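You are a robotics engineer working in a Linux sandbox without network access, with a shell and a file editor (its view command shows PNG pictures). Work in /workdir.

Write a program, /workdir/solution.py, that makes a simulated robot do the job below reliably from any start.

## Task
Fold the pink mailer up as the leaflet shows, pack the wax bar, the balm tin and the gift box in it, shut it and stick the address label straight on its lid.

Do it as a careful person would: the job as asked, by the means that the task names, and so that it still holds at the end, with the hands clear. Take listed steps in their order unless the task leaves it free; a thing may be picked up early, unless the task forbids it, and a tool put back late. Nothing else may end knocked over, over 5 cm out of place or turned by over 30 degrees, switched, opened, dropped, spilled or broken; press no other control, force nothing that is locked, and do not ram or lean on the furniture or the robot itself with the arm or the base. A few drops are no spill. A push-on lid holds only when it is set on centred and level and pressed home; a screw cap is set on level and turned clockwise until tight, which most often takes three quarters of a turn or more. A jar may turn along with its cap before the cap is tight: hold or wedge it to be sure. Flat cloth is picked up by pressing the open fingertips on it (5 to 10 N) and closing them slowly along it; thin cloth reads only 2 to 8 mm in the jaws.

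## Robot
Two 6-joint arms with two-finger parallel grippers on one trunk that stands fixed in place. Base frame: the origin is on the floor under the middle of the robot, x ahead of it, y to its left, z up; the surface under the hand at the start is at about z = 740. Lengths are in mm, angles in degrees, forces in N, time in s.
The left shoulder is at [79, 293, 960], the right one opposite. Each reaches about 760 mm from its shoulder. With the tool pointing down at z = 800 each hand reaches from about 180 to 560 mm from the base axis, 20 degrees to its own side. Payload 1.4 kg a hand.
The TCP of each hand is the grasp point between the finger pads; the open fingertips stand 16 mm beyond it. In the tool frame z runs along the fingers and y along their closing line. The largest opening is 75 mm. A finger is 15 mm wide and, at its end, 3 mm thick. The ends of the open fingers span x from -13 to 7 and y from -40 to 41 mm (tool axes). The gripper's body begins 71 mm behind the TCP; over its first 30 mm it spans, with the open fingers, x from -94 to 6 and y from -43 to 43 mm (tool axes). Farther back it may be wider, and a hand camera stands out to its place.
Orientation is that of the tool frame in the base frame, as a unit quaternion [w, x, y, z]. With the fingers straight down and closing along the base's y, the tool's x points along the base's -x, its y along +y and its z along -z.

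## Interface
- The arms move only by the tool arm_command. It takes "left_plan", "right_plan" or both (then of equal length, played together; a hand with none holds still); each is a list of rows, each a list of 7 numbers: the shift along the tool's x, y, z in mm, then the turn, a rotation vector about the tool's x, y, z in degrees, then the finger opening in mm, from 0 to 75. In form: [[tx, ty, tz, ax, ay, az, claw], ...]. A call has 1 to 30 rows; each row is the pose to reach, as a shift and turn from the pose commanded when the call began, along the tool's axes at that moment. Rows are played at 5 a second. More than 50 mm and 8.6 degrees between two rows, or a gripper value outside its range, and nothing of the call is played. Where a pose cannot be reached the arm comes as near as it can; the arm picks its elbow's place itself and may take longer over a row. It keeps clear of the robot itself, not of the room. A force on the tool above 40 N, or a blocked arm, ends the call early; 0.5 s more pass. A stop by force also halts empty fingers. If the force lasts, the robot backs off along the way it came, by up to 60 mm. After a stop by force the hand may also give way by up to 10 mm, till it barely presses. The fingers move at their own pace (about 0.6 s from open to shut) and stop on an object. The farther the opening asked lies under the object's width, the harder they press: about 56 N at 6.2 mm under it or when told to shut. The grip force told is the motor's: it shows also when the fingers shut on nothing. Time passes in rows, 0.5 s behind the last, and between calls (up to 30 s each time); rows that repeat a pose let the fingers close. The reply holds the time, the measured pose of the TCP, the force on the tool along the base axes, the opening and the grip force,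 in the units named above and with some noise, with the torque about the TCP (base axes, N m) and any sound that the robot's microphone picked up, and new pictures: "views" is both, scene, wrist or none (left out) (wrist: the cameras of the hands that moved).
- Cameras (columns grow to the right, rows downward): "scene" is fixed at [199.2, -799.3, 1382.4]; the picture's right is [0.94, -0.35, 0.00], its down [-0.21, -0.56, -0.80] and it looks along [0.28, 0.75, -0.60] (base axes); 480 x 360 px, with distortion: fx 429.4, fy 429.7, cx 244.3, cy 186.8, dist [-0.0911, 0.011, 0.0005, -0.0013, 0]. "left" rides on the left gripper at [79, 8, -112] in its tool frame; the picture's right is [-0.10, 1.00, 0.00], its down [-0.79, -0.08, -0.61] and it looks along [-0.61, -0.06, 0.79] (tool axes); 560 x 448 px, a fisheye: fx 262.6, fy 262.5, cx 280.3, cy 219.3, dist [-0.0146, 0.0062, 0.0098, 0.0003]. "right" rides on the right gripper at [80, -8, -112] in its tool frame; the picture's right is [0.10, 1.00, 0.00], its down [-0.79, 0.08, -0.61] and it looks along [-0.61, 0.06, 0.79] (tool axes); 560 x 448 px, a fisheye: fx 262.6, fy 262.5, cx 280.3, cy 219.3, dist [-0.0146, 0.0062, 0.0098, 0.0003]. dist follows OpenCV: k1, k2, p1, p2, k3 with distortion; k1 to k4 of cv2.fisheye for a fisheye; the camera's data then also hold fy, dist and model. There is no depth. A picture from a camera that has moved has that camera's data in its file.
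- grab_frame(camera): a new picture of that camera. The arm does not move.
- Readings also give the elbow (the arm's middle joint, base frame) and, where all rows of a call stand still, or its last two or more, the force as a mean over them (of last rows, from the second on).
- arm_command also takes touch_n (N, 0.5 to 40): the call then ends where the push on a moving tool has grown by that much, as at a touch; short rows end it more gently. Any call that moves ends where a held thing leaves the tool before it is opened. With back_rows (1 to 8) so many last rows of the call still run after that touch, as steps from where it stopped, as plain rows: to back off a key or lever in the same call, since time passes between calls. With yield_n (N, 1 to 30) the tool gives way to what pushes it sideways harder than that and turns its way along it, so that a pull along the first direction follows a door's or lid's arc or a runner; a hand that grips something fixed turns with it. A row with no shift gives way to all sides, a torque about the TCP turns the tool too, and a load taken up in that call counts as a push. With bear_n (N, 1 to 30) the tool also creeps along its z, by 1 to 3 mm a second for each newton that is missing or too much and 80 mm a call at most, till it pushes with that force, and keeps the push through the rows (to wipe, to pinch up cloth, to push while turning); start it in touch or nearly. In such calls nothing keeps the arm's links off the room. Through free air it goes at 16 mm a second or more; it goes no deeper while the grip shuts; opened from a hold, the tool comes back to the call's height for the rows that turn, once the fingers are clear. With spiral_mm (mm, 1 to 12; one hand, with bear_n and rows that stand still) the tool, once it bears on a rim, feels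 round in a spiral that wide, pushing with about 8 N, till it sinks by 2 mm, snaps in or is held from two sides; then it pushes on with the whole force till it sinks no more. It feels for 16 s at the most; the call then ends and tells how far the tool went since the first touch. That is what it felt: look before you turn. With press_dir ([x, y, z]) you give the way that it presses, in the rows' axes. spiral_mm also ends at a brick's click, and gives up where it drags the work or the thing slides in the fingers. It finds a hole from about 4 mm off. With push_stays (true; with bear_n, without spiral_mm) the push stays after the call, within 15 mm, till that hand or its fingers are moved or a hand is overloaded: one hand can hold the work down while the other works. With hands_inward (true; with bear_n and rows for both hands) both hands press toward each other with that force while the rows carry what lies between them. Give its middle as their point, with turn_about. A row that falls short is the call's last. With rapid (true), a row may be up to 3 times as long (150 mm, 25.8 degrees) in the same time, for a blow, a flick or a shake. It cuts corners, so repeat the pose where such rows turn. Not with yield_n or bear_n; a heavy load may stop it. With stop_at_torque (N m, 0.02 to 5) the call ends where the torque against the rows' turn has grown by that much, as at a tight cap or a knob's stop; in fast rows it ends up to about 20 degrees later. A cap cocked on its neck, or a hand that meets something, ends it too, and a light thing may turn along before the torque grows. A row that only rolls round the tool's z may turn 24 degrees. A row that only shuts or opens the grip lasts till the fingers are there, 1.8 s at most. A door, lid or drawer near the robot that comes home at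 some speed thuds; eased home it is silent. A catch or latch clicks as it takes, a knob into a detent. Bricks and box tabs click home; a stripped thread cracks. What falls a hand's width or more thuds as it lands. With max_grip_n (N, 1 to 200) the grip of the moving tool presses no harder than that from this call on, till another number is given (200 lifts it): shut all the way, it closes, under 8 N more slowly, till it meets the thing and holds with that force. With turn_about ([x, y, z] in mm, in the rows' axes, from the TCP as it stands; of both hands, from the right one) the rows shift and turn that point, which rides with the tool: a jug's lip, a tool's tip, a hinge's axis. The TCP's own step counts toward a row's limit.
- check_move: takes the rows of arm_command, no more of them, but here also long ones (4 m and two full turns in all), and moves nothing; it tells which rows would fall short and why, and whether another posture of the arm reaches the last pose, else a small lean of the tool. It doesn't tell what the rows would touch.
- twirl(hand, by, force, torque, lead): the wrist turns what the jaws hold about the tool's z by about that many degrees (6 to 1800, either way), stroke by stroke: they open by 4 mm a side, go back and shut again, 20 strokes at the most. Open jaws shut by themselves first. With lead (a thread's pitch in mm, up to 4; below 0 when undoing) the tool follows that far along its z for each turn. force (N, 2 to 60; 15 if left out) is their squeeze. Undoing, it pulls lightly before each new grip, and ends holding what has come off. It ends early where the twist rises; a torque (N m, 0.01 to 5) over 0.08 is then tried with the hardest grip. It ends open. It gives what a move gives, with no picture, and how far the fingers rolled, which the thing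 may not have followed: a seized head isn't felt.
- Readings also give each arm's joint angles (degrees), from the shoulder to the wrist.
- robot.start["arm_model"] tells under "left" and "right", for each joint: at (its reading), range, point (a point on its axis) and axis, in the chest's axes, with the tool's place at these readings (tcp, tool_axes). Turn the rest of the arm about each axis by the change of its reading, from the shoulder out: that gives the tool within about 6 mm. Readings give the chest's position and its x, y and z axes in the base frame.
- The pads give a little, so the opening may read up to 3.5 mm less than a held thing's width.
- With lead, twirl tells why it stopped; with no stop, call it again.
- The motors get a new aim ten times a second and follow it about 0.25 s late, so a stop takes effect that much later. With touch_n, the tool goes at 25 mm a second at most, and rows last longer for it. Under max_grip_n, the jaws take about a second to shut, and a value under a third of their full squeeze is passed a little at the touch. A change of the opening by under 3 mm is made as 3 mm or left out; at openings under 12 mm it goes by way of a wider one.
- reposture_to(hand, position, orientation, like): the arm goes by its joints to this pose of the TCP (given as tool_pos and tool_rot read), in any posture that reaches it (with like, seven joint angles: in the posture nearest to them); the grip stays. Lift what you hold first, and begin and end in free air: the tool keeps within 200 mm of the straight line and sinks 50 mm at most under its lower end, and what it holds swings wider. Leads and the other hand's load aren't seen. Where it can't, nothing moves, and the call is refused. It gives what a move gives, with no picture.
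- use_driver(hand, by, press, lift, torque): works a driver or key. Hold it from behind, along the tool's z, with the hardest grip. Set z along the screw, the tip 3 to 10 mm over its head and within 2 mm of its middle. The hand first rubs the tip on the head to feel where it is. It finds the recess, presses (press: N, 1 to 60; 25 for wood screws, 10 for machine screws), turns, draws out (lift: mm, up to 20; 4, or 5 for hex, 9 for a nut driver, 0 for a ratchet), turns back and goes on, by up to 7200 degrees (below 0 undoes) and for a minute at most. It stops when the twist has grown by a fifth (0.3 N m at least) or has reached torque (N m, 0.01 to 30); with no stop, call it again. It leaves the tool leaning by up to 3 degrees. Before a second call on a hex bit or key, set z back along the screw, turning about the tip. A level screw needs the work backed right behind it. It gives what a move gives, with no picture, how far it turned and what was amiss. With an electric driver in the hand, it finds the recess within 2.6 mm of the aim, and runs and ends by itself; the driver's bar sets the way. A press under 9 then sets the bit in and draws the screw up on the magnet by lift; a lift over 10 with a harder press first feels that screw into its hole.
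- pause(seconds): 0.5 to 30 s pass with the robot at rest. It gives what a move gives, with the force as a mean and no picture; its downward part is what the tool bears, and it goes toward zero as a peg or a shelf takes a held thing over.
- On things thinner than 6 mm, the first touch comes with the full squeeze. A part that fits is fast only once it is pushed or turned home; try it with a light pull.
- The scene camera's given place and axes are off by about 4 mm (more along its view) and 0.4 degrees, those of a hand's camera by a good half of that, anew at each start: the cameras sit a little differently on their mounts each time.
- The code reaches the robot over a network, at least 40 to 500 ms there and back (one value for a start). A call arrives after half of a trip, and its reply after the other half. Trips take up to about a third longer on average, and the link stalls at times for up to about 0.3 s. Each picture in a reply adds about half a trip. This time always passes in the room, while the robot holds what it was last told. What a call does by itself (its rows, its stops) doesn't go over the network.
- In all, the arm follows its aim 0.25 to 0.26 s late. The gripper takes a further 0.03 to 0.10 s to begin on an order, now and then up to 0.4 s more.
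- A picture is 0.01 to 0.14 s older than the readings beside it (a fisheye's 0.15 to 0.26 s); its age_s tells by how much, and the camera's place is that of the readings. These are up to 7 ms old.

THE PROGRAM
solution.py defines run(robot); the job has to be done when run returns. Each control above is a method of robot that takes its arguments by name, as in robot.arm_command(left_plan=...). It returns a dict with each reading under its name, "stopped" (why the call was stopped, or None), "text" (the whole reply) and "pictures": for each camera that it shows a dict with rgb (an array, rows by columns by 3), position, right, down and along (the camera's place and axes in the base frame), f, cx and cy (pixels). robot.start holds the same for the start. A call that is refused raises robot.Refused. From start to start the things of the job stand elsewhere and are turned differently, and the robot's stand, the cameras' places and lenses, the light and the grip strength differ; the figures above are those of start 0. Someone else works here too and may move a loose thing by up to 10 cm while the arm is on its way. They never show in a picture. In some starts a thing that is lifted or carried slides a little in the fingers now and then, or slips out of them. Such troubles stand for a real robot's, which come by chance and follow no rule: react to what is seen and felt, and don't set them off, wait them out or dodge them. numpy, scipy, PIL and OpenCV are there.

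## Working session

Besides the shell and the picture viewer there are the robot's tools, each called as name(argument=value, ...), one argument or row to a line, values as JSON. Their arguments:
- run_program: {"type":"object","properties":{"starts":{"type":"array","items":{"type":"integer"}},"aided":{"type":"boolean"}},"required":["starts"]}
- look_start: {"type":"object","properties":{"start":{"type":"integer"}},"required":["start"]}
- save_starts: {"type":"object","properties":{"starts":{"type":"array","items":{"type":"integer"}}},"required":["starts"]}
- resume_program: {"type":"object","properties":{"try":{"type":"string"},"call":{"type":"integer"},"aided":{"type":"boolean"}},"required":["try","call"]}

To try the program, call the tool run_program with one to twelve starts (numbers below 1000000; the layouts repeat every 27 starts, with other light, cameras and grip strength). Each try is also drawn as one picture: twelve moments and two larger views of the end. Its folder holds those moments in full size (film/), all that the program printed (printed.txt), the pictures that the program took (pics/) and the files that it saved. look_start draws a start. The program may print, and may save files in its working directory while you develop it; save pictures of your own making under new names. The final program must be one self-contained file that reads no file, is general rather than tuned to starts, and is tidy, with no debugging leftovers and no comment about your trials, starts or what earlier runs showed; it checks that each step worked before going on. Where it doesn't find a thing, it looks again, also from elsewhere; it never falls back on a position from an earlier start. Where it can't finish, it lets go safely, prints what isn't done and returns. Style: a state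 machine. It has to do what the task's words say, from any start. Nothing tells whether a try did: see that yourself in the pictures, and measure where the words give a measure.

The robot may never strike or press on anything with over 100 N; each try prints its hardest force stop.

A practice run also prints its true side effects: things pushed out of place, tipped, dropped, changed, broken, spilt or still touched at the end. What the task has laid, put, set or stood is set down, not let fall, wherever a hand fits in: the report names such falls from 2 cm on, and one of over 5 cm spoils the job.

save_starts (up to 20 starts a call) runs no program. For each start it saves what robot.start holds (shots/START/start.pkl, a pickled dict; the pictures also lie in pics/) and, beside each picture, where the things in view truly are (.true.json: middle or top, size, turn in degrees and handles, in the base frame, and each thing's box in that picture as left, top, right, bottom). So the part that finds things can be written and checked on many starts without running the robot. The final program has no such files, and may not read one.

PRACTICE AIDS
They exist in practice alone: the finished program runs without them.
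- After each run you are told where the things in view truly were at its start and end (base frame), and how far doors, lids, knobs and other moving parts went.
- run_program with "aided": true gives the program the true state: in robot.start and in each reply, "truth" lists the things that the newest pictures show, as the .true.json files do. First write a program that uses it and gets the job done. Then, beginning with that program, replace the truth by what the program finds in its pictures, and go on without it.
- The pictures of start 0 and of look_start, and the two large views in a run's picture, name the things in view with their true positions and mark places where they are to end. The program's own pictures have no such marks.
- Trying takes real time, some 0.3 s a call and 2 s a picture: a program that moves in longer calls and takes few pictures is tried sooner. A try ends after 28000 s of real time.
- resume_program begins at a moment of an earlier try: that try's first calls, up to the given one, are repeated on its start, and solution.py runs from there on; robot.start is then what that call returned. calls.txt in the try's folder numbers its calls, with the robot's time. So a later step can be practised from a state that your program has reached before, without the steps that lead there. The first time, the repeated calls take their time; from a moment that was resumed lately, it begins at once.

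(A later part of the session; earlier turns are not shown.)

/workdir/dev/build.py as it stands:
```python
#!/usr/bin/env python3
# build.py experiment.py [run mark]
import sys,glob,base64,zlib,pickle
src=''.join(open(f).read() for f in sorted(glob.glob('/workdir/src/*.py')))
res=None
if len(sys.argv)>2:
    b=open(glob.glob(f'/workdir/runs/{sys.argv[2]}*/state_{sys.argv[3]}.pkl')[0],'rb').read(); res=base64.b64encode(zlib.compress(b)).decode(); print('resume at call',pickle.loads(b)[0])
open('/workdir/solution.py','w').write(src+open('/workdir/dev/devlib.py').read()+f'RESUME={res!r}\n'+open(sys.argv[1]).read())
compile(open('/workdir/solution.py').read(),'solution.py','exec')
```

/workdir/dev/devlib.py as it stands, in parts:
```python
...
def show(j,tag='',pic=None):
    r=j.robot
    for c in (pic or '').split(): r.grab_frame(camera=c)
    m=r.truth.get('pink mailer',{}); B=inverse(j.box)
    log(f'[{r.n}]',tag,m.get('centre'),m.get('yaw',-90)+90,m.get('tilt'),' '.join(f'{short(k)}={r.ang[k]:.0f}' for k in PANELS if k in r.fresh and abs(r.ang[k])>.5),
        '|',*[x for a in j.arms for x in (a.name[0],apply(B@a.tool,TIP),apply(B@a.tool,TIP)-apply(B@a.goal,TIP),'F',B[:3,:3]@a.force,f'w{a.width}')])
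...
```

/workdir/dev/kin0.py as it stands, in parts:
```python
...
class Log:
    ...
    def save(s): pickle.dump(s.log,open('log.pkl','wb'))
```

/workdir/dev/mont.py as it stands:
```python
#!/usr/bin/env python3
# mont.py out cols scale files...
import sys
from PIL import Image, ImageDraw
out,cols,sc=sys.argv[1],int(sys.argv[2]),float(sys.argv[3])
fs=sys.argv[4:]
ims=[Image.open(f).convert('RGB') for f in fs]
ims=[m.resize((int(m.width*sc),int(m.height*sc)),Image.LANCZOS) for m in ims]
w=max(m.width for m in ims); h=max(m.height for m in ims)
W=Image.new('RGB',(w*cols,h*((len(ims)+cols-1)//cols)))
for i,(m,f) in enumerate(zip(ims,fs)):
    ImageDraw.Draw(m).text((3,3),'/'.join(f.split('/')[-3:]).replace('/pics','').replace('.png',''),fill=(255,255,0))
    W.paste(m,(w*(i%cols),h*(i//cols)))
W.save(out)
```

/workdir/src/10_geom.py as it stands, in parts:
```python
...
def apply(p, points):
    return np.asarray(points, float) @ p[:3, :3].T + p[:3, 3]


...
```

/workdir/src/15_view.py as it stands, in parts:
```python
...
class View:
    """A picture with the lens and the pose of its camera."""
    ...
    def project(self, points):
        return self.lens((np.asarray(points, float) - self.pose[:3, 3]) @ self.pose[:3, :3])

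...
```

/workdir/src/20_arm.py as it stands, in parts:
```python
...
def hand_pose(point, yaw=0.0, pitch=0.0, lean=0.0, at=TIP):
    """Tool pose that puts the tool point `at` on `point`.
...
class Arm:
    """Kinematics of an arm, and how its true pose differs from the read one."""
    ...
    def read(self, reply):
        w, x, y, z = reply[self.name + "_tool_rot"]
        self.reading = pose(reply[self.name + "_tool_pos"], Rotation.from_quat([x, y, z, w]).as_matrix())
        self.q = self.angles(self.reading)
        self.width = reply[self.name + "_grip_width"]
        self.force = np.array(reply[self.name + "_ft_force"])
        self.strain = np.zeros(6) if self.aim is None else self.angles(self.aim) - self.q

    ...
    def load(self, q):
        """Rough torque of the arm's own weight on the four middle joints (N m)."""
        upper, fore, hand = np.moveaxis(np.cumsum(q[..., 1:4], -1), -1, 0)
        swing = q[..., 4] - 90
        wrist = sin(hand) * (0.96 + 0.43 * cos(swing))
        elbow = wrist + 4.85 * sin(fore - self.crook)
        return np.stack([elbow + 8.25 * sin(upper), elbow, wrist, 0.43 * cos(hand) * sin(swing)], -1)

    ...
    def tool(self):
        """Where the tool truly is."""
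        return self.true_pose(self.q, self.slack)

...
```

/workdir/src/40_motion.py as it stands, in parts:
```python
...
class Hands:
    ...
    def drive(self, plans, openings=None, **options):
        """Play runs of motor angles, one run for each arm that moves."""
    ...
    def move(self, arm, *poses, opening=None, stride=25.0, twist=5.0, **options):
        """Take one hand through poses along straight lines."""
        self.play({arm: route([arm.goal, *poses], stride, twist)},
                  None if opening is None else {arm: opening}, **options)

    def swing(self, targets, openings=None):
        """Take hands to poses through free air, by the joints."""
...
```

View /workdir/v/a.png

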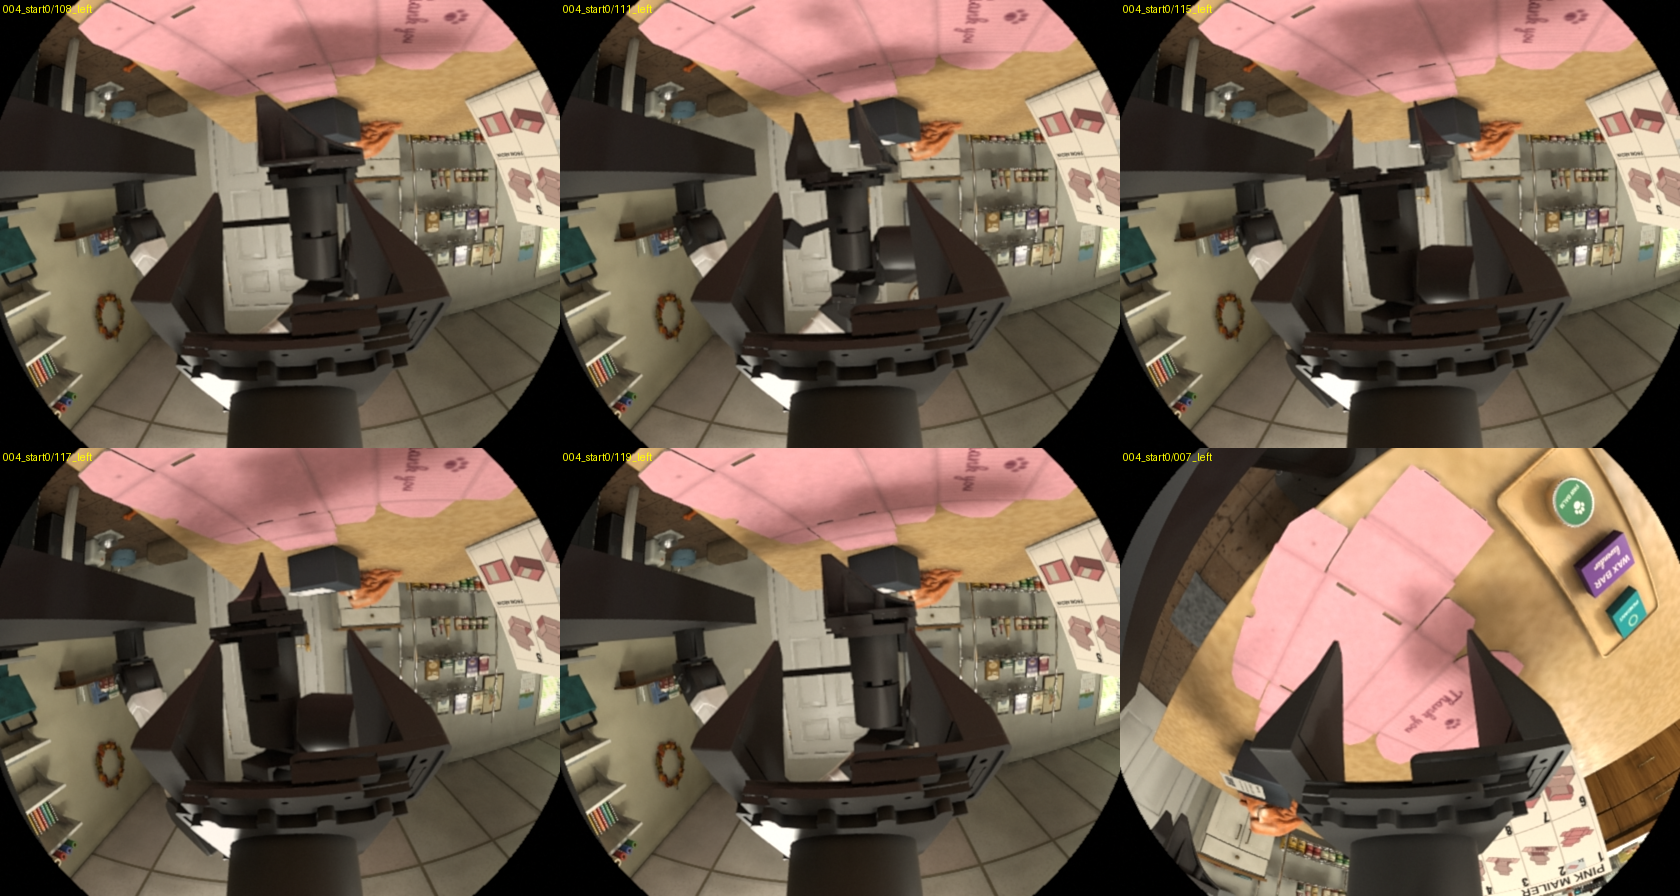

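```bash
cd /workdir && cat > dev/lib.py <<'E'
import glob,pickle,sys
exec(''.join(open(f).read() for f in sorted(glob.glob('/workdir/src/*.py'))))
np.set_printoptions(precision=1,suppress=True,linewidth=200)
log=print
def load_state(b):
    st=pickle.loads(b); arms=[Arm.__new__(Arm),Arm.__new__(Arm)]
    for a,d in zip(arms,st.pop('_arms')): a.__dict__.update(d)
    st['arms']=arms; return st
def pics(run): return pickle.load(open(glob.glob(f'/workdir/runs/{run}*/pics.pkl')[0],'rb'))
def view_of(p):
    st=load_state(p['state']); v=View(p['pic'])
    if p['cam']!='scene':
        a=st['arms'][p['cam']=='right']; v.pose=a.tool@a.true_mount; v.arm=a; v.opening=a.width; v.q=a.q; v.slack=a.slack
    return v,st
E
cat > dev/t8.py <<'E'
exec(open('/workdir/dev/lib.py').read())
P=pics('004_start0')[-5:]
ims=[]
for i,plane in ((0,'xz'),(4,'xz'),(3,'yz'),(2,'yz')):
    v,st=view_of(P[i]); T=st['arms'][1].tool; s=2.5
    u,w=np.meshgrid(np.arange(-130,130,1/s),np.arange(-200,40,1/s))
    pts=np.stack([u,u*0+(40 if i==0 else 0),w],-1) if plane=='xz' else np.stack([u*0-0,u,w],-1)
    px=v.project(apply(T,pts)).astype(np.float32)
    im=cv2.remap(v.rgb,px[...,0],px[...,1],cv2.INTER_CUBIC); im=(255*(im.clip(0,255)/255)**.6).astype(np.uint8)
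    for g in range(-120,130,20):
        x=int((g+130)*s); im[::4,x]=(255,255,0); cv2.putText(im,str(g),(x-10,10),0,.35,(255,0,0))
    for g in range(-200,40,20):
        y=int((g+200)*s); im[y,::4]=(255,255,0); cv2.putText(im,str(g),(0,y),0,.35,(255,0,0))
    ims.append(im)
cv2.imwrite('v/a.png',np.vstack([np.hstack(ims[:2]),np.hstack(ims[2:])])[...,::-1])
E
python3 dev/t8.py; python3 dev/mont.py v/b.png 2 1.4 runs/002_start0/pics/00{4,5}_right.png
```

```text
(no output)
```

View /workdir/v/a.png

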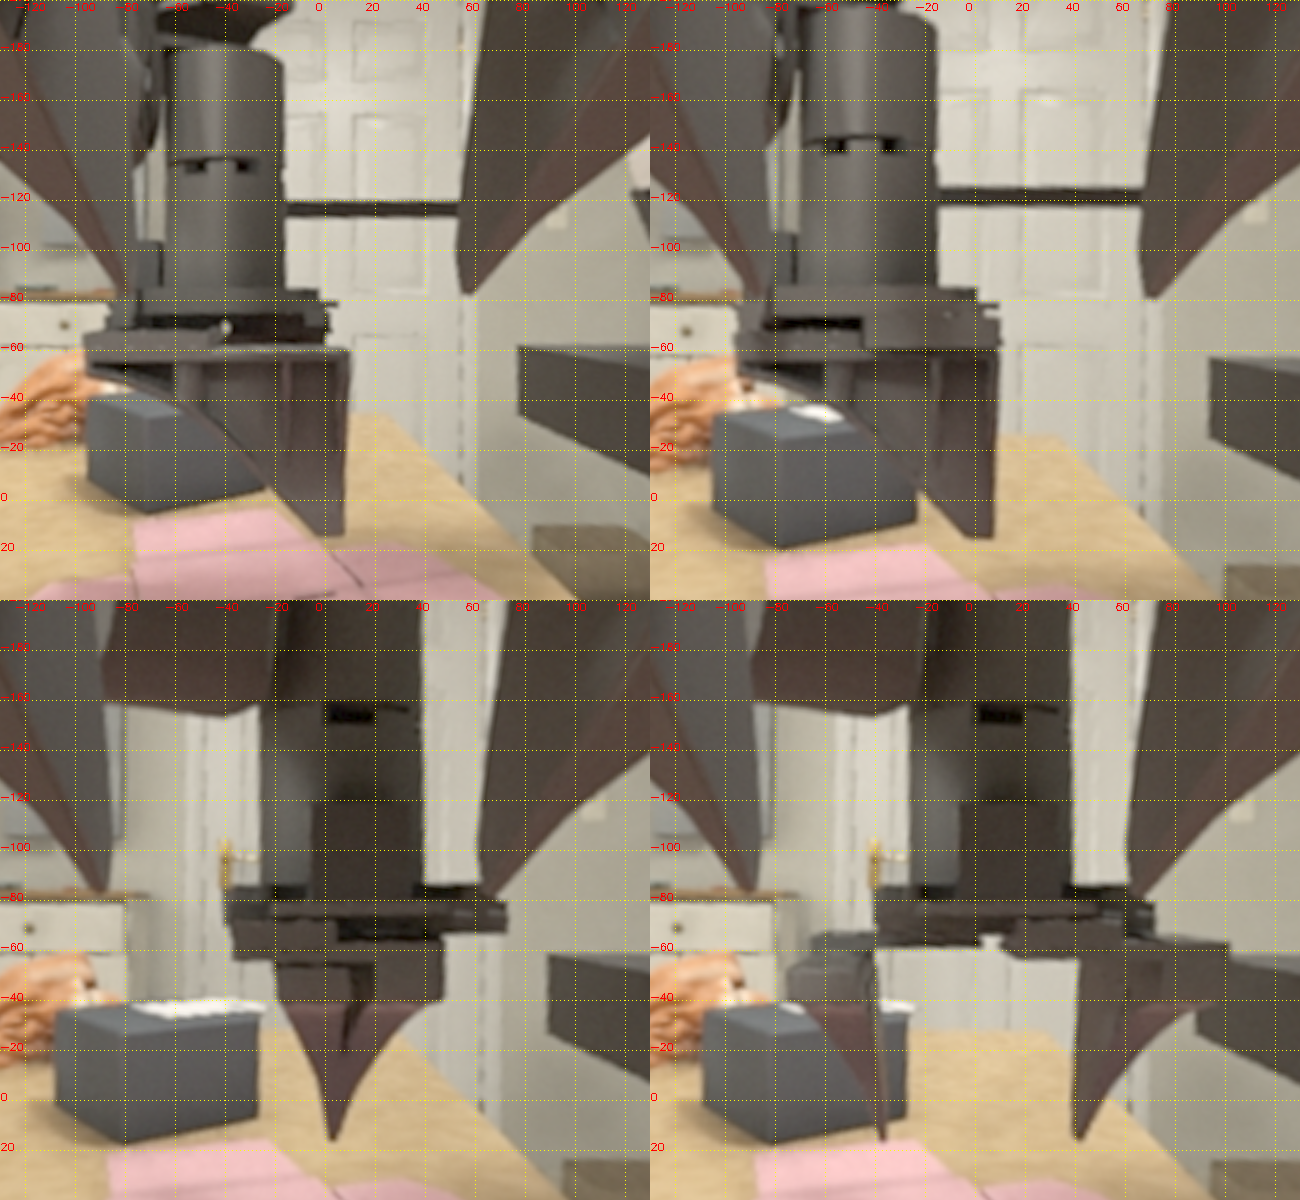

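View /workdir/v/ortho.png

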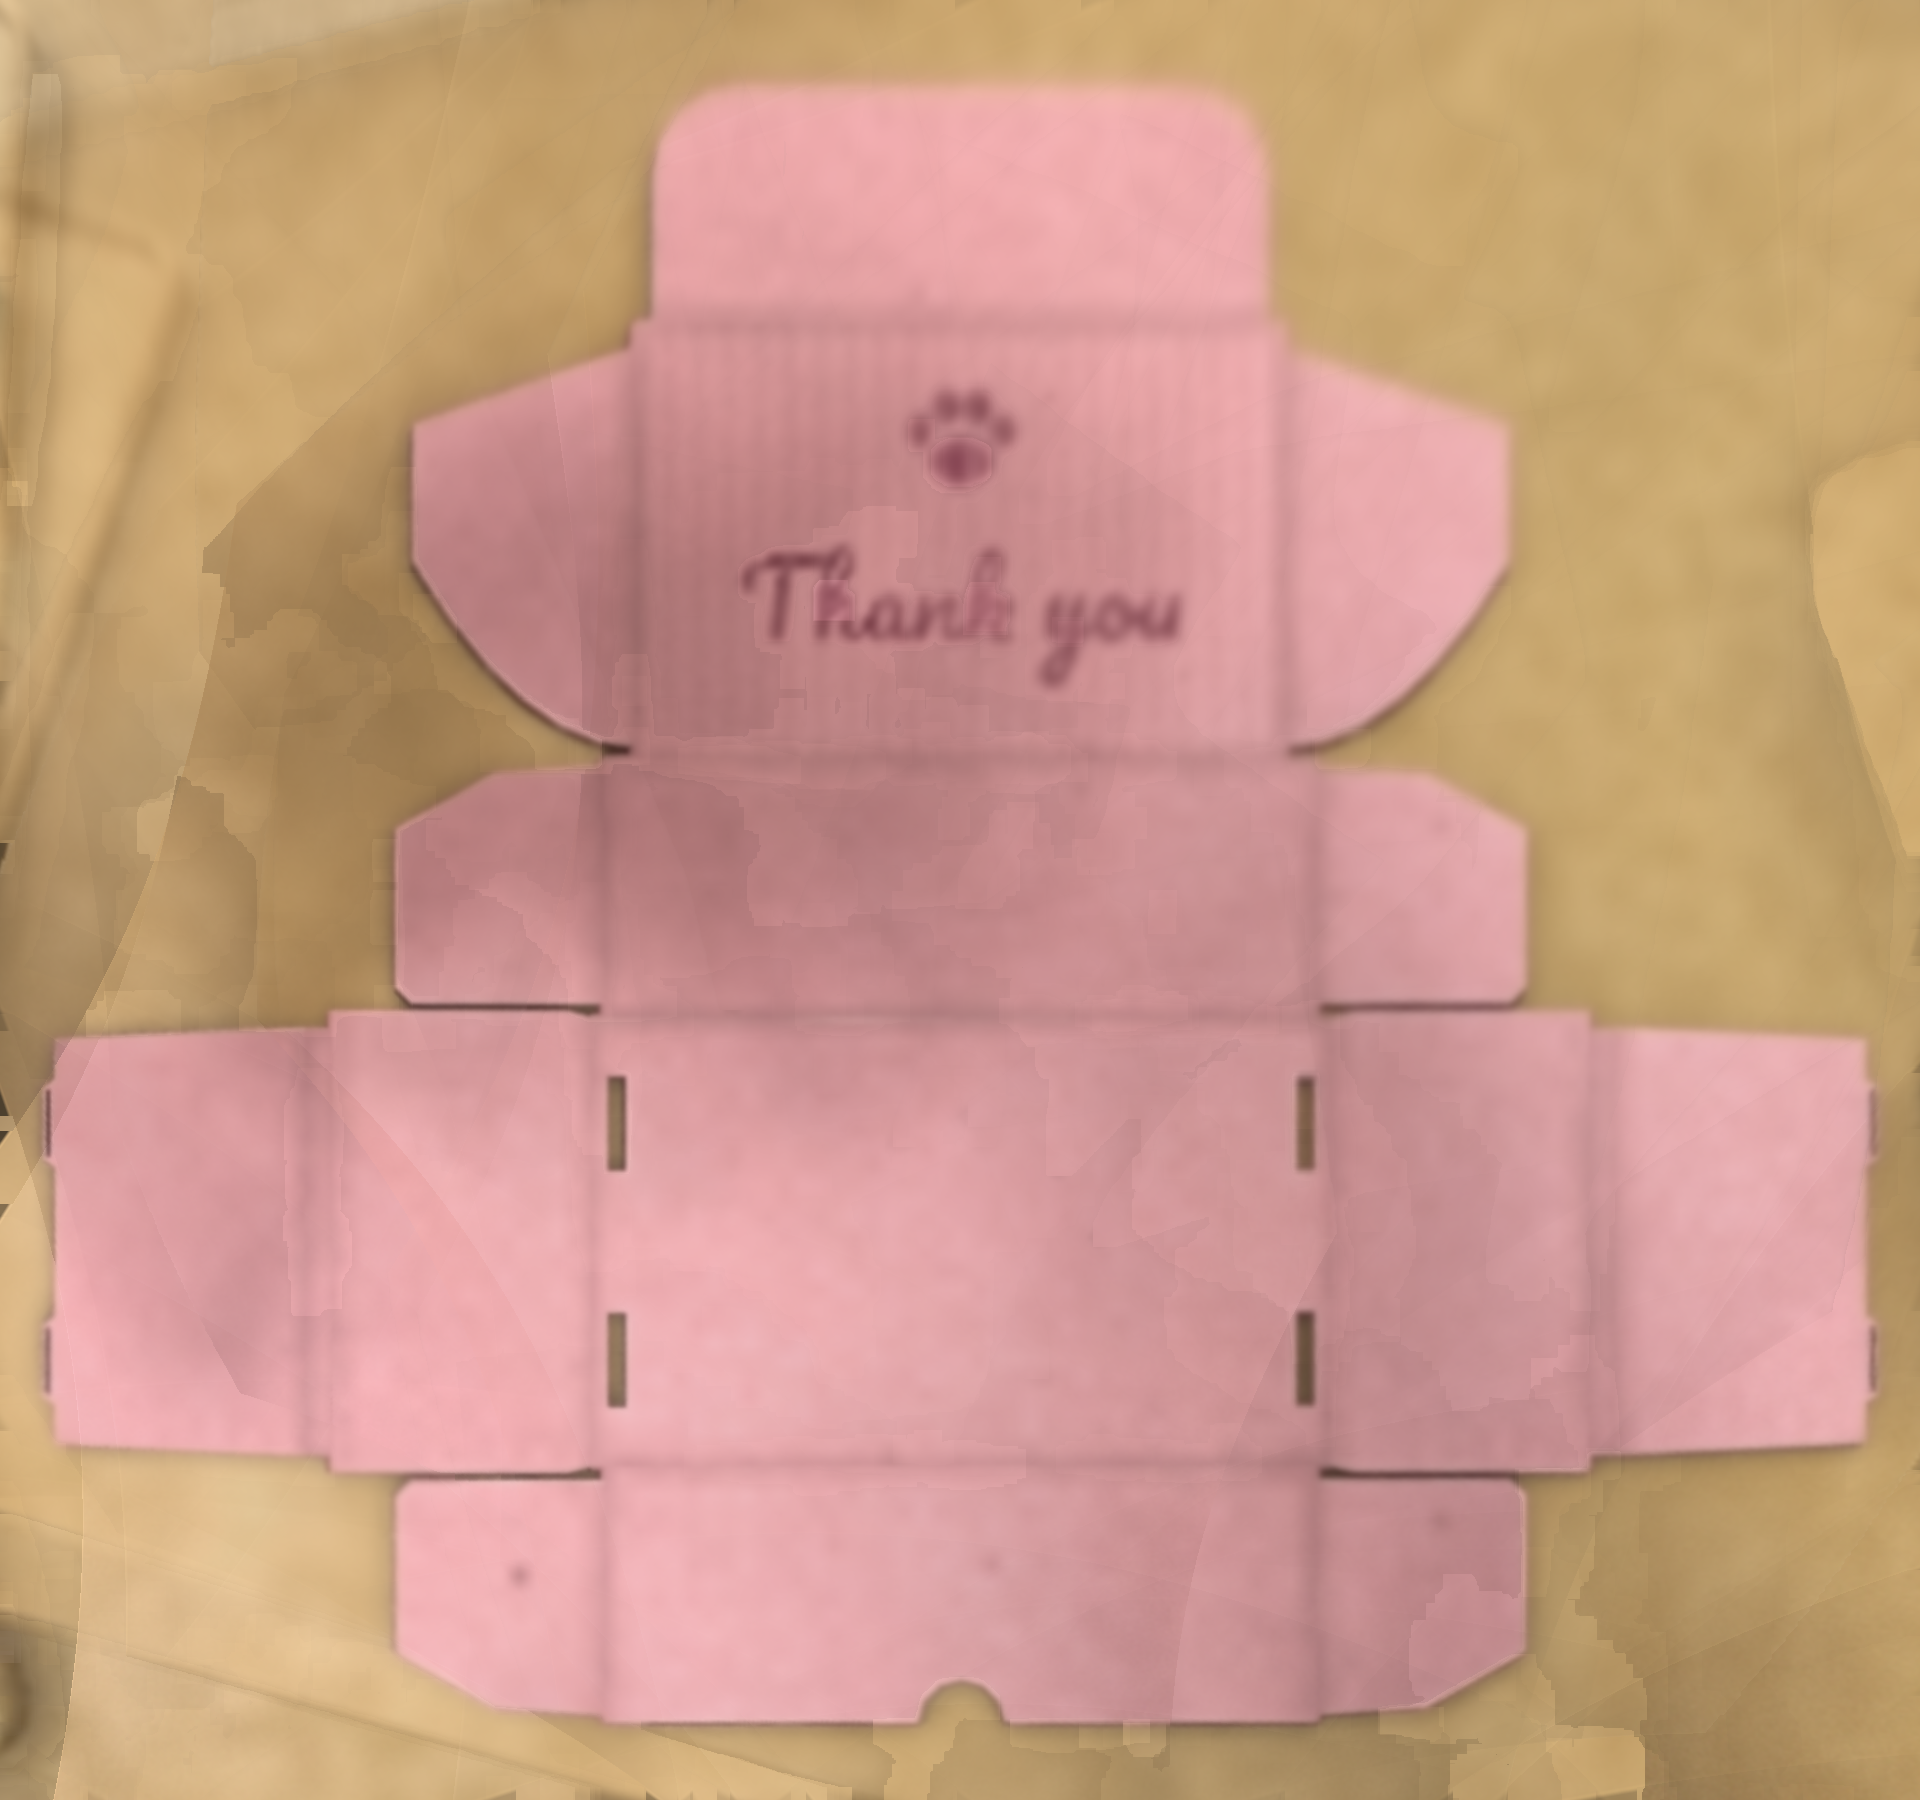

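```bash
cd /workdir && cat dev/t5.py dev/t4.py | head -50; python3 -c "
import pickle
L=pickle.load(open('runs/003_start0/log.pkl','rb')); print(type(L),len(L)); 
for e in L[:3]: print(type(e), [ (k if not isinstance(k,dict) else list(k)) for k in e] )
"; head -20 runs/004_start0/calls.txt | cut -c1-200
```

```text
from t3 import *
A=[];B=[]
for s in range(2):
    L=pickle.load(open(f'runs/003_start{s}/log.pkl','rb'))
    for n,k,r in L[1:]:
        if 'qc' not in r: continue
        h=r['h']; K=out[s,h][0]; q,_=K.ik(np.array(r[h+'_tool_pos']),qmat(r[h+'_tool_rot']),r['qc']); p,R,J=K.jac(q)
        tau=np.degrees(J[:3]).T@np.array(r[h+'_ft_force'])/1000+J[3:].T@np.array(r[h+'_moment'])
        A.append(np.r_[q-r['qc'],tau,grav(K,q),r['qc']-r['q0']])
A=np.array(A)
for j in range(6):
    e,t,g,d=A[:,j],A[:,6+j],A[:,12+j],A[:,18+j]; k=np.abs(d)>4
    print(j,'Nm/deg',(e@t)/(e@e),'Nm/rad',(e@t)/(e@e)*57.3,'res',np.std(t-e*(e@t)/(e@e)),'lag',np.mean(-e[k]*np.sign(d[k])),np.std(-e[k]*np.sign(d[k])),'fric',np.mean(-t[k]*np.sign(d[k])),'vs load',np.polyfit(np.abs(g[k])+np.random.rand(k.sum())*1e-3,-e[k]*np.sign(d[k]),1))
ims=[]
for key in [(0,'left'),(1,'left')]:
  for i in (0,1):
    d=out[key][1][i]; c=Cam(d['pic']); c.p=d['mp']+([1.72,-1.37,-.38] if key[0]==0 else [2.48,.94,-.23]); c.R=d['mR']
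    z,y=np.meshgrid(np.arange(25,-100,-.2),np.arange(-70,70,.2),indexing='ij')
    im=c.sample(np.stack([0*y+6,y,z],-1)); im=(255*(im/255)**.55).astype(np.uint8)
    for a in range(-90,21,10):
        for b in range(-60,61,10): cv2.circle(im,((b+70)*5,(25-a)*5),3 if a==0 or b==0 else 1,(0,255,0),-1)
    ims.append(im)
Image.fromarray(np.vstack([np.hstack(ims[:2]),np.hstack(ims[2:])])).save('v/a.png')
from t3 import *
pri=dict(off=[1,1,1,3,3,3],grav=[.1,.1,1,1],mpos=[2]*3,mrot=[.25]*3,bpos=[10]*3,brot=[1,1],back=[.3]*6,gsign=[.3,.3])
for use in (list(pri),):
    for key,(K,rec) in out.items():
        A=[];b=[];A0=[];b0=[]
        for d in rec:
            RT=d['cR']@d['mR'].T; pT=d['cp']-RT@d['mp']; F=feats(K,d)
            a=np.hstack([F[u] for u in use]); e=np.r_[pT-d['p'],rvec(RT@d['R'].T)]
            A0.append(a); b0.append(e); w=np.array([2,2,2,10,10,10]); A.append(a*w[:,None]); b.append(e*w)
        A=np.vstack(A); b=np.hstack(b); s=np.hstack([pri[u] for u in use]); x=np.linalg.solve(A.T@A+np.diag(1/s**2),A.T@b); e=((b-A@x).reshape(-1,6)/w)
        print(key,e.std(0)); i=0; t='   '
        for u in use: t+=f' {u}{x[i:i+len(pri[u])]}'; i+=len(pri[u])
        print(t)
for key,(K,rec) in out.items(): print(key,K.pt[0],np.mean([d['mp'] for d in rec],0),rvec(rec[0]['mR']),rec[0]['pic']['f'],rec[0]['pic']['cx'],rec[0]['pic']['cy'],rec[0]['pic']['rgb'].shape)
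for s in range(3,20,2):
    st=pickle.load(open(f'shots/{s}/start.pkl','rb')); h='left'; R=qmat(st[h+'_tool_rot']); c=Cam(st['pictures'][h]); print(s,R.T@(c.p-st[h+'_tool_pos']),rvec(R.T@c.R),c.f,c.rgb.shape,st['pictures']['scene']['rgb'].shape,st['left_tool_pos'],st['right_tool_pos'],rvec(R@DOWN))
<class 'list'> 68
<class 'tuple'> ['start', [], ['stopped', 'text', 'clock', 'left_tool_pos', 'left_tool_rot', 'left_ft_force', 'left_moment', 'left_grip_width', 'left_grip_force', 'left_joint angles', 'left_elbow', 'right_tool_pos', 'right_tool_rot', 'right_ft_force', 'right_moment', 'right_grip_width', 'right_grip_force', 'right_joint angles', 'right_elbow', 'chest position', 'chest axes', 'truth', 'pictures', 'arm_model']]
<class 'tuple'> ['arm_command', ['left_plan'], ['stopped', 'text', 'clock', 'left_tool_pos', 'left_tool_rot', 'left_ft_force', 'left_moment', 'left_grip_width', 'left_grip_force', 'left_joint angles', 'left_elbow', 'right_tool_pos', 'right_tool_rot', 'right_ft_force', 'right_moment', 'right_grip_width', 'right_grip_force', 'right_joint angles', 'right_elbow', "left joints allow a turn about the tool's z of", 'chest position', 'chest axes', 'truth', 'pictures', 'qc', 'h', 'q0']]
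<class 'tuple'> ['arm_command', ['right_plan'], ['stopped', 'text', 'clock', 'left_tool_pos', 'left_tool_rot', 'left_ft_force', 'left_moment', 'left_grip_width', 'left_grip_force', 'left_joint angles', 'left_elbow', 'right_tool_pos', 'right_tool_rot', 'right_ft_force', 'right_moment', 'right_grip_width', 'right_grip_force', 'right_joint angles', 'right_elbow', "right joints allow a turn about the tool's z of", 'chest position', 'chest axes', 'truth', 'pictures', 'qc', 'h', 'q0']]
1 1.0 s reposture_to
2 1.9 s reposture_to
3 2.0 s grab_frame
4 2.1 s grab_frame
5 6.0 s arm_command
6 6.1 s grab_frame
7 8.7 s arm_command
8 8.8 s grab_frame
9 12.7 s arm_command
10 12.8 s grab_frame
11 16.0 s arm_command
12 16.1 s grab_frame
13 18.1 s arm_command
14 18.2 s grab_frame
15 21.6 s arm_command
16 21.6 s grab_frame
17 24.7 s arm_command
18 24.7 s grab_frame
19 28.2 s arm_command
20 28.2 s grab_frame
```

```bash
cd /workdir && sed -n '1,13p' dev/t5.py > dev/t9.py && cat >> dev/t9.py <<'E'
import matplotlib
E
cd /workdir && PYTHONPATH=dev python3 dev/t9.py 2>&1 | tail -12
```

```text
Traceback (most recent call last):
  File "/workdir/dev/t9.py", line 1, in <module>
    from t3 import *
  File "/workdir/dev/t3.py", line 1, in <module>
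    from flat0 import *
  File "/workdir/dev/flat0.py", line 2, in <module>
    from kin0 import *; from cam0 import *
                        ^^^^^^^^^^^^^^^^^^
  File "/workdir/dev/cam0.py", line 1, in <module>
    import numpy as np, cv2
ModuleNotFoundError: No module named 'cv2'
```

```bash
cd /workdir && python3 dev/t9.py 2>&1 | tail -12
```

```text
0 Nm/deg 0.22180197943344906 Nm/rad 12.70925342153663 res 0.1895181949240332 lag 0.23399531515720984 0.1946250270273322 fric 0.07015999649599503 vs load [-70.69   0.27]
1 Nm/deg -0.04428728546963185 Nm/rad -2.537661457409905 res 0.2635240996087064 lag 1.2243565177990783 0.3303578325037202 fric -0.09645743574039797 vs load [0.11 0.22]
2 Nm/deg 0.5690471900747758 Nm/rad 32.60640399128465 res 0.3166013290722403 lag 0.7608735004148296 0.38532503067125723 fric 0.536574590579627 vs load [ 0.41 -1.29]
3 Nm/deg -0.28743928754734116 Nm/rad -16.47027117646265 res 0.38883233727896227 lag 0.5923914087734444 0.2720236690571269 fric -0.2718992652817282 vs load [0.2  0.52]
4 Nm/deg 0.0006484362340564104 Nm/rad 0.037155396211432316 res 0.08723767362908395 lag 0.7141556671706754 0.19489087527252402 fric -0.004412955043659309 vs load [1.23 0.6 ]
5 Nm/deg 0.03895873042086734 Nm/rad 2.232335253115698 res 0.053652081040410374 lag 0.6692529666792619 0.20305661434667727 fric 0.0431107159907261 vs load [-47.25   0.69]
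Traceback (most recent call last):
  File "/workdir/dev/t9.py", line 14, in <module>
    import matplotlib
ModuleNotFoundError: No module named 'matplotlib'
```

```bash
cd /workdir && python3 -c "
import json,glob
seen={}
for f in glob.glob('shots/*/pics/*.true.json'):
    d=json.load(open(f)); d=d if isinstance(d,list) else d.get('things',d)
    for t in d: seen.setdefault(t['name'],t)
for k,t in seen.items():
    if 'right' not in k: print({a:b for a,b in t.items() if a not in('box',)})
"; cat runs/004_start0/printed.txt | head
```

```text
{'name': 'pink mailer', 'centre': [412.0, -94.0, 741.0], 'size': [186.0, 113.0, 3.0], 'yaw': -110.0, 'tilt': 0, 'foot_top_z': [740.0, 743.0]}
{'name': 'wax bar', 'centre': [451.0, 249.0, 753.0], 'size': [75.0, 45.0, 18.0], 'yaw': -87.0, 'tilt': 0, 'foot_top_z': [744.0, 762.0]}
{'name': 'pink mailer inside', 'top': [416.0, -95.0, 743.0], 'size': [142.0, 86.0], 'yaw': -110.0}
{'name': 'balm tin', 'centre': [363.0, 240.0, 753.0], 'size': [52.0, 52.0, 19.0], 'yaw': -76.0, 'tilt': 0, 'foot_top_z': [744.0, 763.0]}
{'name': 'gift box', 'centre': [538.0, 258.0, 753.0], 'size': [52.0, 52.0, 18.0], 'yaw': -80.0, 'tilt': 0, 'foot_top_z': [744.0, 762.0]}
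{'name': 'address label', 'centre': [419.0, -426.0, 815.0], 'size': [60.0, 90.0, 0.0], 'yaw': -83.0, 'tilt': 0, 'foot_top_z': [814.0, 816.0]}
{'name': 'label feeder', 'centre': [457.0, -422.0, 777.0], 'size': [120.0, 118.0, 75.0], 'yaw': -83.0, 'tilt': 0, 'foot_top_z': [740.0, 815.0]}
{'name': 'pink mailer left front ear', 'centre': [368.0, 44.0, 741.0], 'handles': [[378.0, 61.0, 741.0]], 'moves': 'turns', 'axis': [0.94, -0.34, 0.0], 'pivot': [358.0, 21.0, 741.0], 'now': -0.0, 'shut_open': [90.0, 0.0]}
{'name': 'order tray', 'centre': [451.0, 249.0, 744.0], 'size': [130.0, 280.0, 9.0], 'yaw': -84.0, 'tilt': 0, 'foot_top_z': [740.0, 749.0]}
{'name': 'pink mailer left inner wall', 'centre': [478.0, 92.0, 741.0], 'handles': [[487.0, 115.0, 741.0]], 'moves': 'turns', 'axis': [0.94, -0.34, 0.0], 'pivot': [468.0, 62.0, 741.0], 'now': 0.0, 'shut_open': [90.0, 0.0]}
{'name': 'pink mailer left wall top', 'centre': [467.0, 59.0, 741.0], 'moves': 'turns', 'axis': [0.94, -0.34, 0.0], 'pivot': [465.0, 55.0, 741.0], 'now': 0.0, 'shut_open': [90.0, 0.0]}
{'name': 'pink mailer left outer wall', 'centre': [454.0, 25.0, 741.0], 'moves': 'turns', 'axis': [0.94, -0.34, 0.0], 'pivot': [443.0, -6.0, 741.0], 'now': -0.0, 'shut_open': [90.0, 0.0]}
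{'name': 'pink mailer front wall', 'centre': [328.0, -64.0, 741.0], 'moves': 'turns', 'axis': [0.34, 0.94, 0.0], 'pivot': [359.0, -75.0, 741.0], 'now': 0.0, 'shut_open': [90.0, 0.0]}
{'name': 'orange t-shirt', 'centre': [611.0, -619.0, 770.0], 'corners': [[716.0, -548.0, 742.0], [562.0, -526.0, 741.0], [535.0, -717.0, 758.0], [633.0, -708.0, 814.0]], 'top_z': 840.0, 'own_corners': [[623.0, -651.0, 749.0], [629.0, -625.0, 741.0], [698.0, -561.0, 741.0], [512.0, -646.0, 742.0]], 'lies_open': 0.22, 'neck': [595.0, -576.0, 742.0]}
{'name': 'pink mailer left back ear', 'centre': [395.0, 172.0, 741.0], 'handles': [[383.0, 188.0, 741.0]], 'moves': 'turns', 'axis': [0.91, 0.41, 0.0], 'pivot': [407.0, 150.0, 741.0], 'now': 0.0, 'shut_open': [90.0, 0.0]}
{'name': 'pink mailer back wall', 'centre': [424.0, 17.0, 741.0], 'moves': 'turns', 'axis': [-0.29, -0.96, 0.0], 'pivot': [393.0, 26.0, 741.0], 'now': -0.0, 'shut_open': [90.0, 0.0]}
{'name': 'pink mailer left lid wing', 'centre': [499.0, 58.0, 741.0], 'handles': [[502.0, 84.0, 741.0]], 'moves': 'turns', 'axis': [0.95, 0.3, 0.0], 'pivot': [504.0, 34.0, 741.0], 'now': 0.0, 'shut_open': [90.0, 0.0]}
g({L:hand_pose((350,170,800),-heading(tg@DOWN)),R:tg},{L:0,R:0})
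    ~~~~~~~^^^^^^^^^^^^^^^^^^^^^^^^^^^^^^^^^^^^^^^^^^^^^^^^^^^^^^^^^^^^^^^
  File "solution.py", line 649, in swing
    self.drive(plans, openings)
    ~~~~~~~~~~^^^^^^^^^^^^^^^^^
  File "solution.py", line 630, in drive
    raise Trouble(f"the arm was stopped: {reply['stopped']} {[l for l in reply['text'].splitlines() if 'short by' in l]}")
<run_path>.Trouble: the arm was stopped: None ['left hand out of reach, approached as far as the arm can: row 11 (row 11: the arm would meet the other arm; short by 2.0 mm and 6.0 degrees)']
```

```bash
cd /workdir && cat > exp/e2.py <<'E'
Job=Base
def experiment(j):
    L,R=j.arms; Arm.FRICTION=Arm.FRICTION*1e-6; Arm.PLAY=Arm.PLAY*0
    D=[]
    for a,p in ((R,hand_pose((330,-100,800),20,10)),(R,hand_pose((500,0,800),50,35))):
        j.swing({a:p}); q0=a.wanted.copy()
        for d in [*np.arange(0,3.1,.25),*np.arange(3,-3.1,-.25),*np.arange(-3,0.1,.25),5,5,0,0,10,10,0,0]:
            j.drive({a:[q0+d*np.array([1,1,-1,1,1,1])]}); D.append(np.r_[d,(a.q-q0)*[1,1,-1,1,1,1],a.force]); 
        log(a.load(q0),q0)
    np.save('D.npy',D)
    j.swing({R:j.box@hand_pose((0,0,30),50,15)},{R:0})
    for z in [*range(8,-41,-4),*range(-36,20,4)]:
        j.move(R,j.box@hand_pose((0,0,z),50,15)); show(j,z); log('     ',R.strain,j.reply['right_moment'])
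E
python3 dev/build.py exp/e2.py 004_start13 cal; head -3 runs/004_start13/log.txt
```

```text
resume at call 40
blank [380. -35. 740.] -9.0 0.83
calibrated 16 1.2 [382.1 -34.5 740. ] -10.22
[ 0.  -0.6  0.7 -0.1  0.1 -4.1  0.1  0.   0.2  0.5  5.1 -0.7 -4.6  0.1 -1.1  1.9 -1.2 -2.  -0.3 -0.1  0.1] [ 2.3 -1.  -2.3]
```

resume_program(
  try="004_start13",
  call=40,
  aided=true,
)

```text
start 13: the program ran to its end; ended at 242 s after 148 calls; force stops 0; side effects: none; picture: runs/005_start13/film.png
truly, at the start (base frame, mm): pink mailer middle [380.0, -39.0, 741.0], turned -100.0 degrees; wax bar middle [434.0, 320.0, 753.0], turned -90.0 degrees; pink mailer inside top [384.0, -39.0, 743.0], turned -100.0 degrees; balm tin middle [346.0, 315.0, 753.0], turned -79.0 degrees; gift box middle [522.0, 325.0, 753.0], turned -83.0 degrees; address label middle [439.0, -390.0, 815.0], turned -100.0 degrees; pink mailer left inner wall middle [415.0, 155.0, 741.0], turned to 0.0 degrees (shut 90.0, open 0.0); pink mailer left wall top middle [409.0, 121.0, 741.0], turned to 0.0 degrees (shut 90.0, open 0.0); pink mailer left front ear middle [315.0, 90.0, 741.0], turned to -0.0 degrees (shut 90.0, open 0.0); order tray middle [434.0, 320.0, 744.0], turned -87.0 degrees; pink mailer left outer wall middle [403.0, 85.0, 741.0], turned to -0.0 degrees (shut 90.0, open 0.0); label feeder middle [476.0, -396.0, 777.0], turned -100.0 degrees; pink mailer left back ear middle [487.0, 59.0, 741.0], turned to 0.0 degrees (shut 90.0, open 0.0); pink mailer right inner wall middle [345.0, -233.0, 741.0], turned to 0.0 degrees (shut 90.0, open 0.0); pink mailer front wall middle [293.0, -23.0, 741.0], turned to 0.0 degrees (shut 90.0, open 0.0); pink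 mailer right wall top middle [351.0, -198.0, 741.0], turned to 0.0 degrees (shut 90.0, open 0.0)
truly, at the end (base frame, mm): pink mailer middle [378.0, -41.0, 742.0], turned -100.0 degrees; wax bar middle [434.0, 320.0, 753.0], turned -90.0 degrees; pink mailer inside top [382.0, -41.0, 743.0], turned -100.0 degrees; balm tin middle [346.0, 315.0, 753.0], turned -79.0 degrees; gift box middle [522.0, 325.0, 753.0], turned -83.0 degrees; address label middle [439.0, -390.0, 815.0], turned -100.0 degrees; pink mailer front wall middle [290.0, -25.0, 742.0], turned to 0.0 degrees (shut 90.0, open 0.0); pink mailer back wall middle [466.0, -56.0, 742.0], turned to -0.0 degrees (shut 90.0, open 0.0); pink mailer right outer wall middle [356.0, -165.0, 742.0], turned to 0.0 degrees (shut 90.0, open 0.0); pink mailer left outer wall middle [400.0, 83.0, 742.0], turned to 0.0 degrees (shut 90.0, open 0.0); pink mailer right front ear middle [272.0, -139.0, 742.0], turned to 0.0 degrees (shut 90.0, open 0.0); pink mailer left front ear middle [312.0, 88.0, 742.0], turned to 0.0 degrees (shut 90.0, open 0.0); pink mailer right back ear middle [444.0, -169.0, 742.0], turned to 0.0 degrees (shut 90.0, open 0.0); pink mailer left back ear middle [484.0, 57.0, 742.0], turned to 0.0 degrees (shut 90.0, open 0.0); pink mailer right wall top middle [350.0, -200.0, 742.0], turned to -0.0 degrees (shut 90.0, open 0.0); pink mailer left wall top middle [406.0, 119.0, 742.0], turned to -0.0 degrees (shut 90.0, open 0.0)
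truly, parts that move: pink mailer left inner wall turns from 90 (shut) to 0 (open) degrees: 0 at the start, 0 to 0 on the way, 0 at the end; pink mailer left wall top turns from 90 (shut) to 0 (open) degrees: 0 at the start, 0 to 0 on the way, -0 at the end; pink mailer left front ear turns from 90 (shut) to 0 (open) degrees: -0 at the start, -0 to -0 on the way, 0 at the end; pink mailer left outer wall turns from 90 (shut) to 0 (open) degrees: -0 at the start, -0 to -0 on the way, 0 at the end; pink mailer left back ear turns from 90 (shut) to 0 (open) degrees: 0 at the start, 0 to 0 on the way, 0 at the end; pink mailer right inner wall turns from 90 (shut) to 0 (open) degrees: 0 at the start, 0 to 0 on the way, 0 at the end; pink mailer front wall turns from 90 (shut) to 0 (open) degrees: 0 at the start, 0 to 0 on the way, 0 at the end; pink mailer right wall top turns from 90 (shut) to 0 (open) degrees: 0 at the start, 0 to 0 on the way, -0 at the end
```

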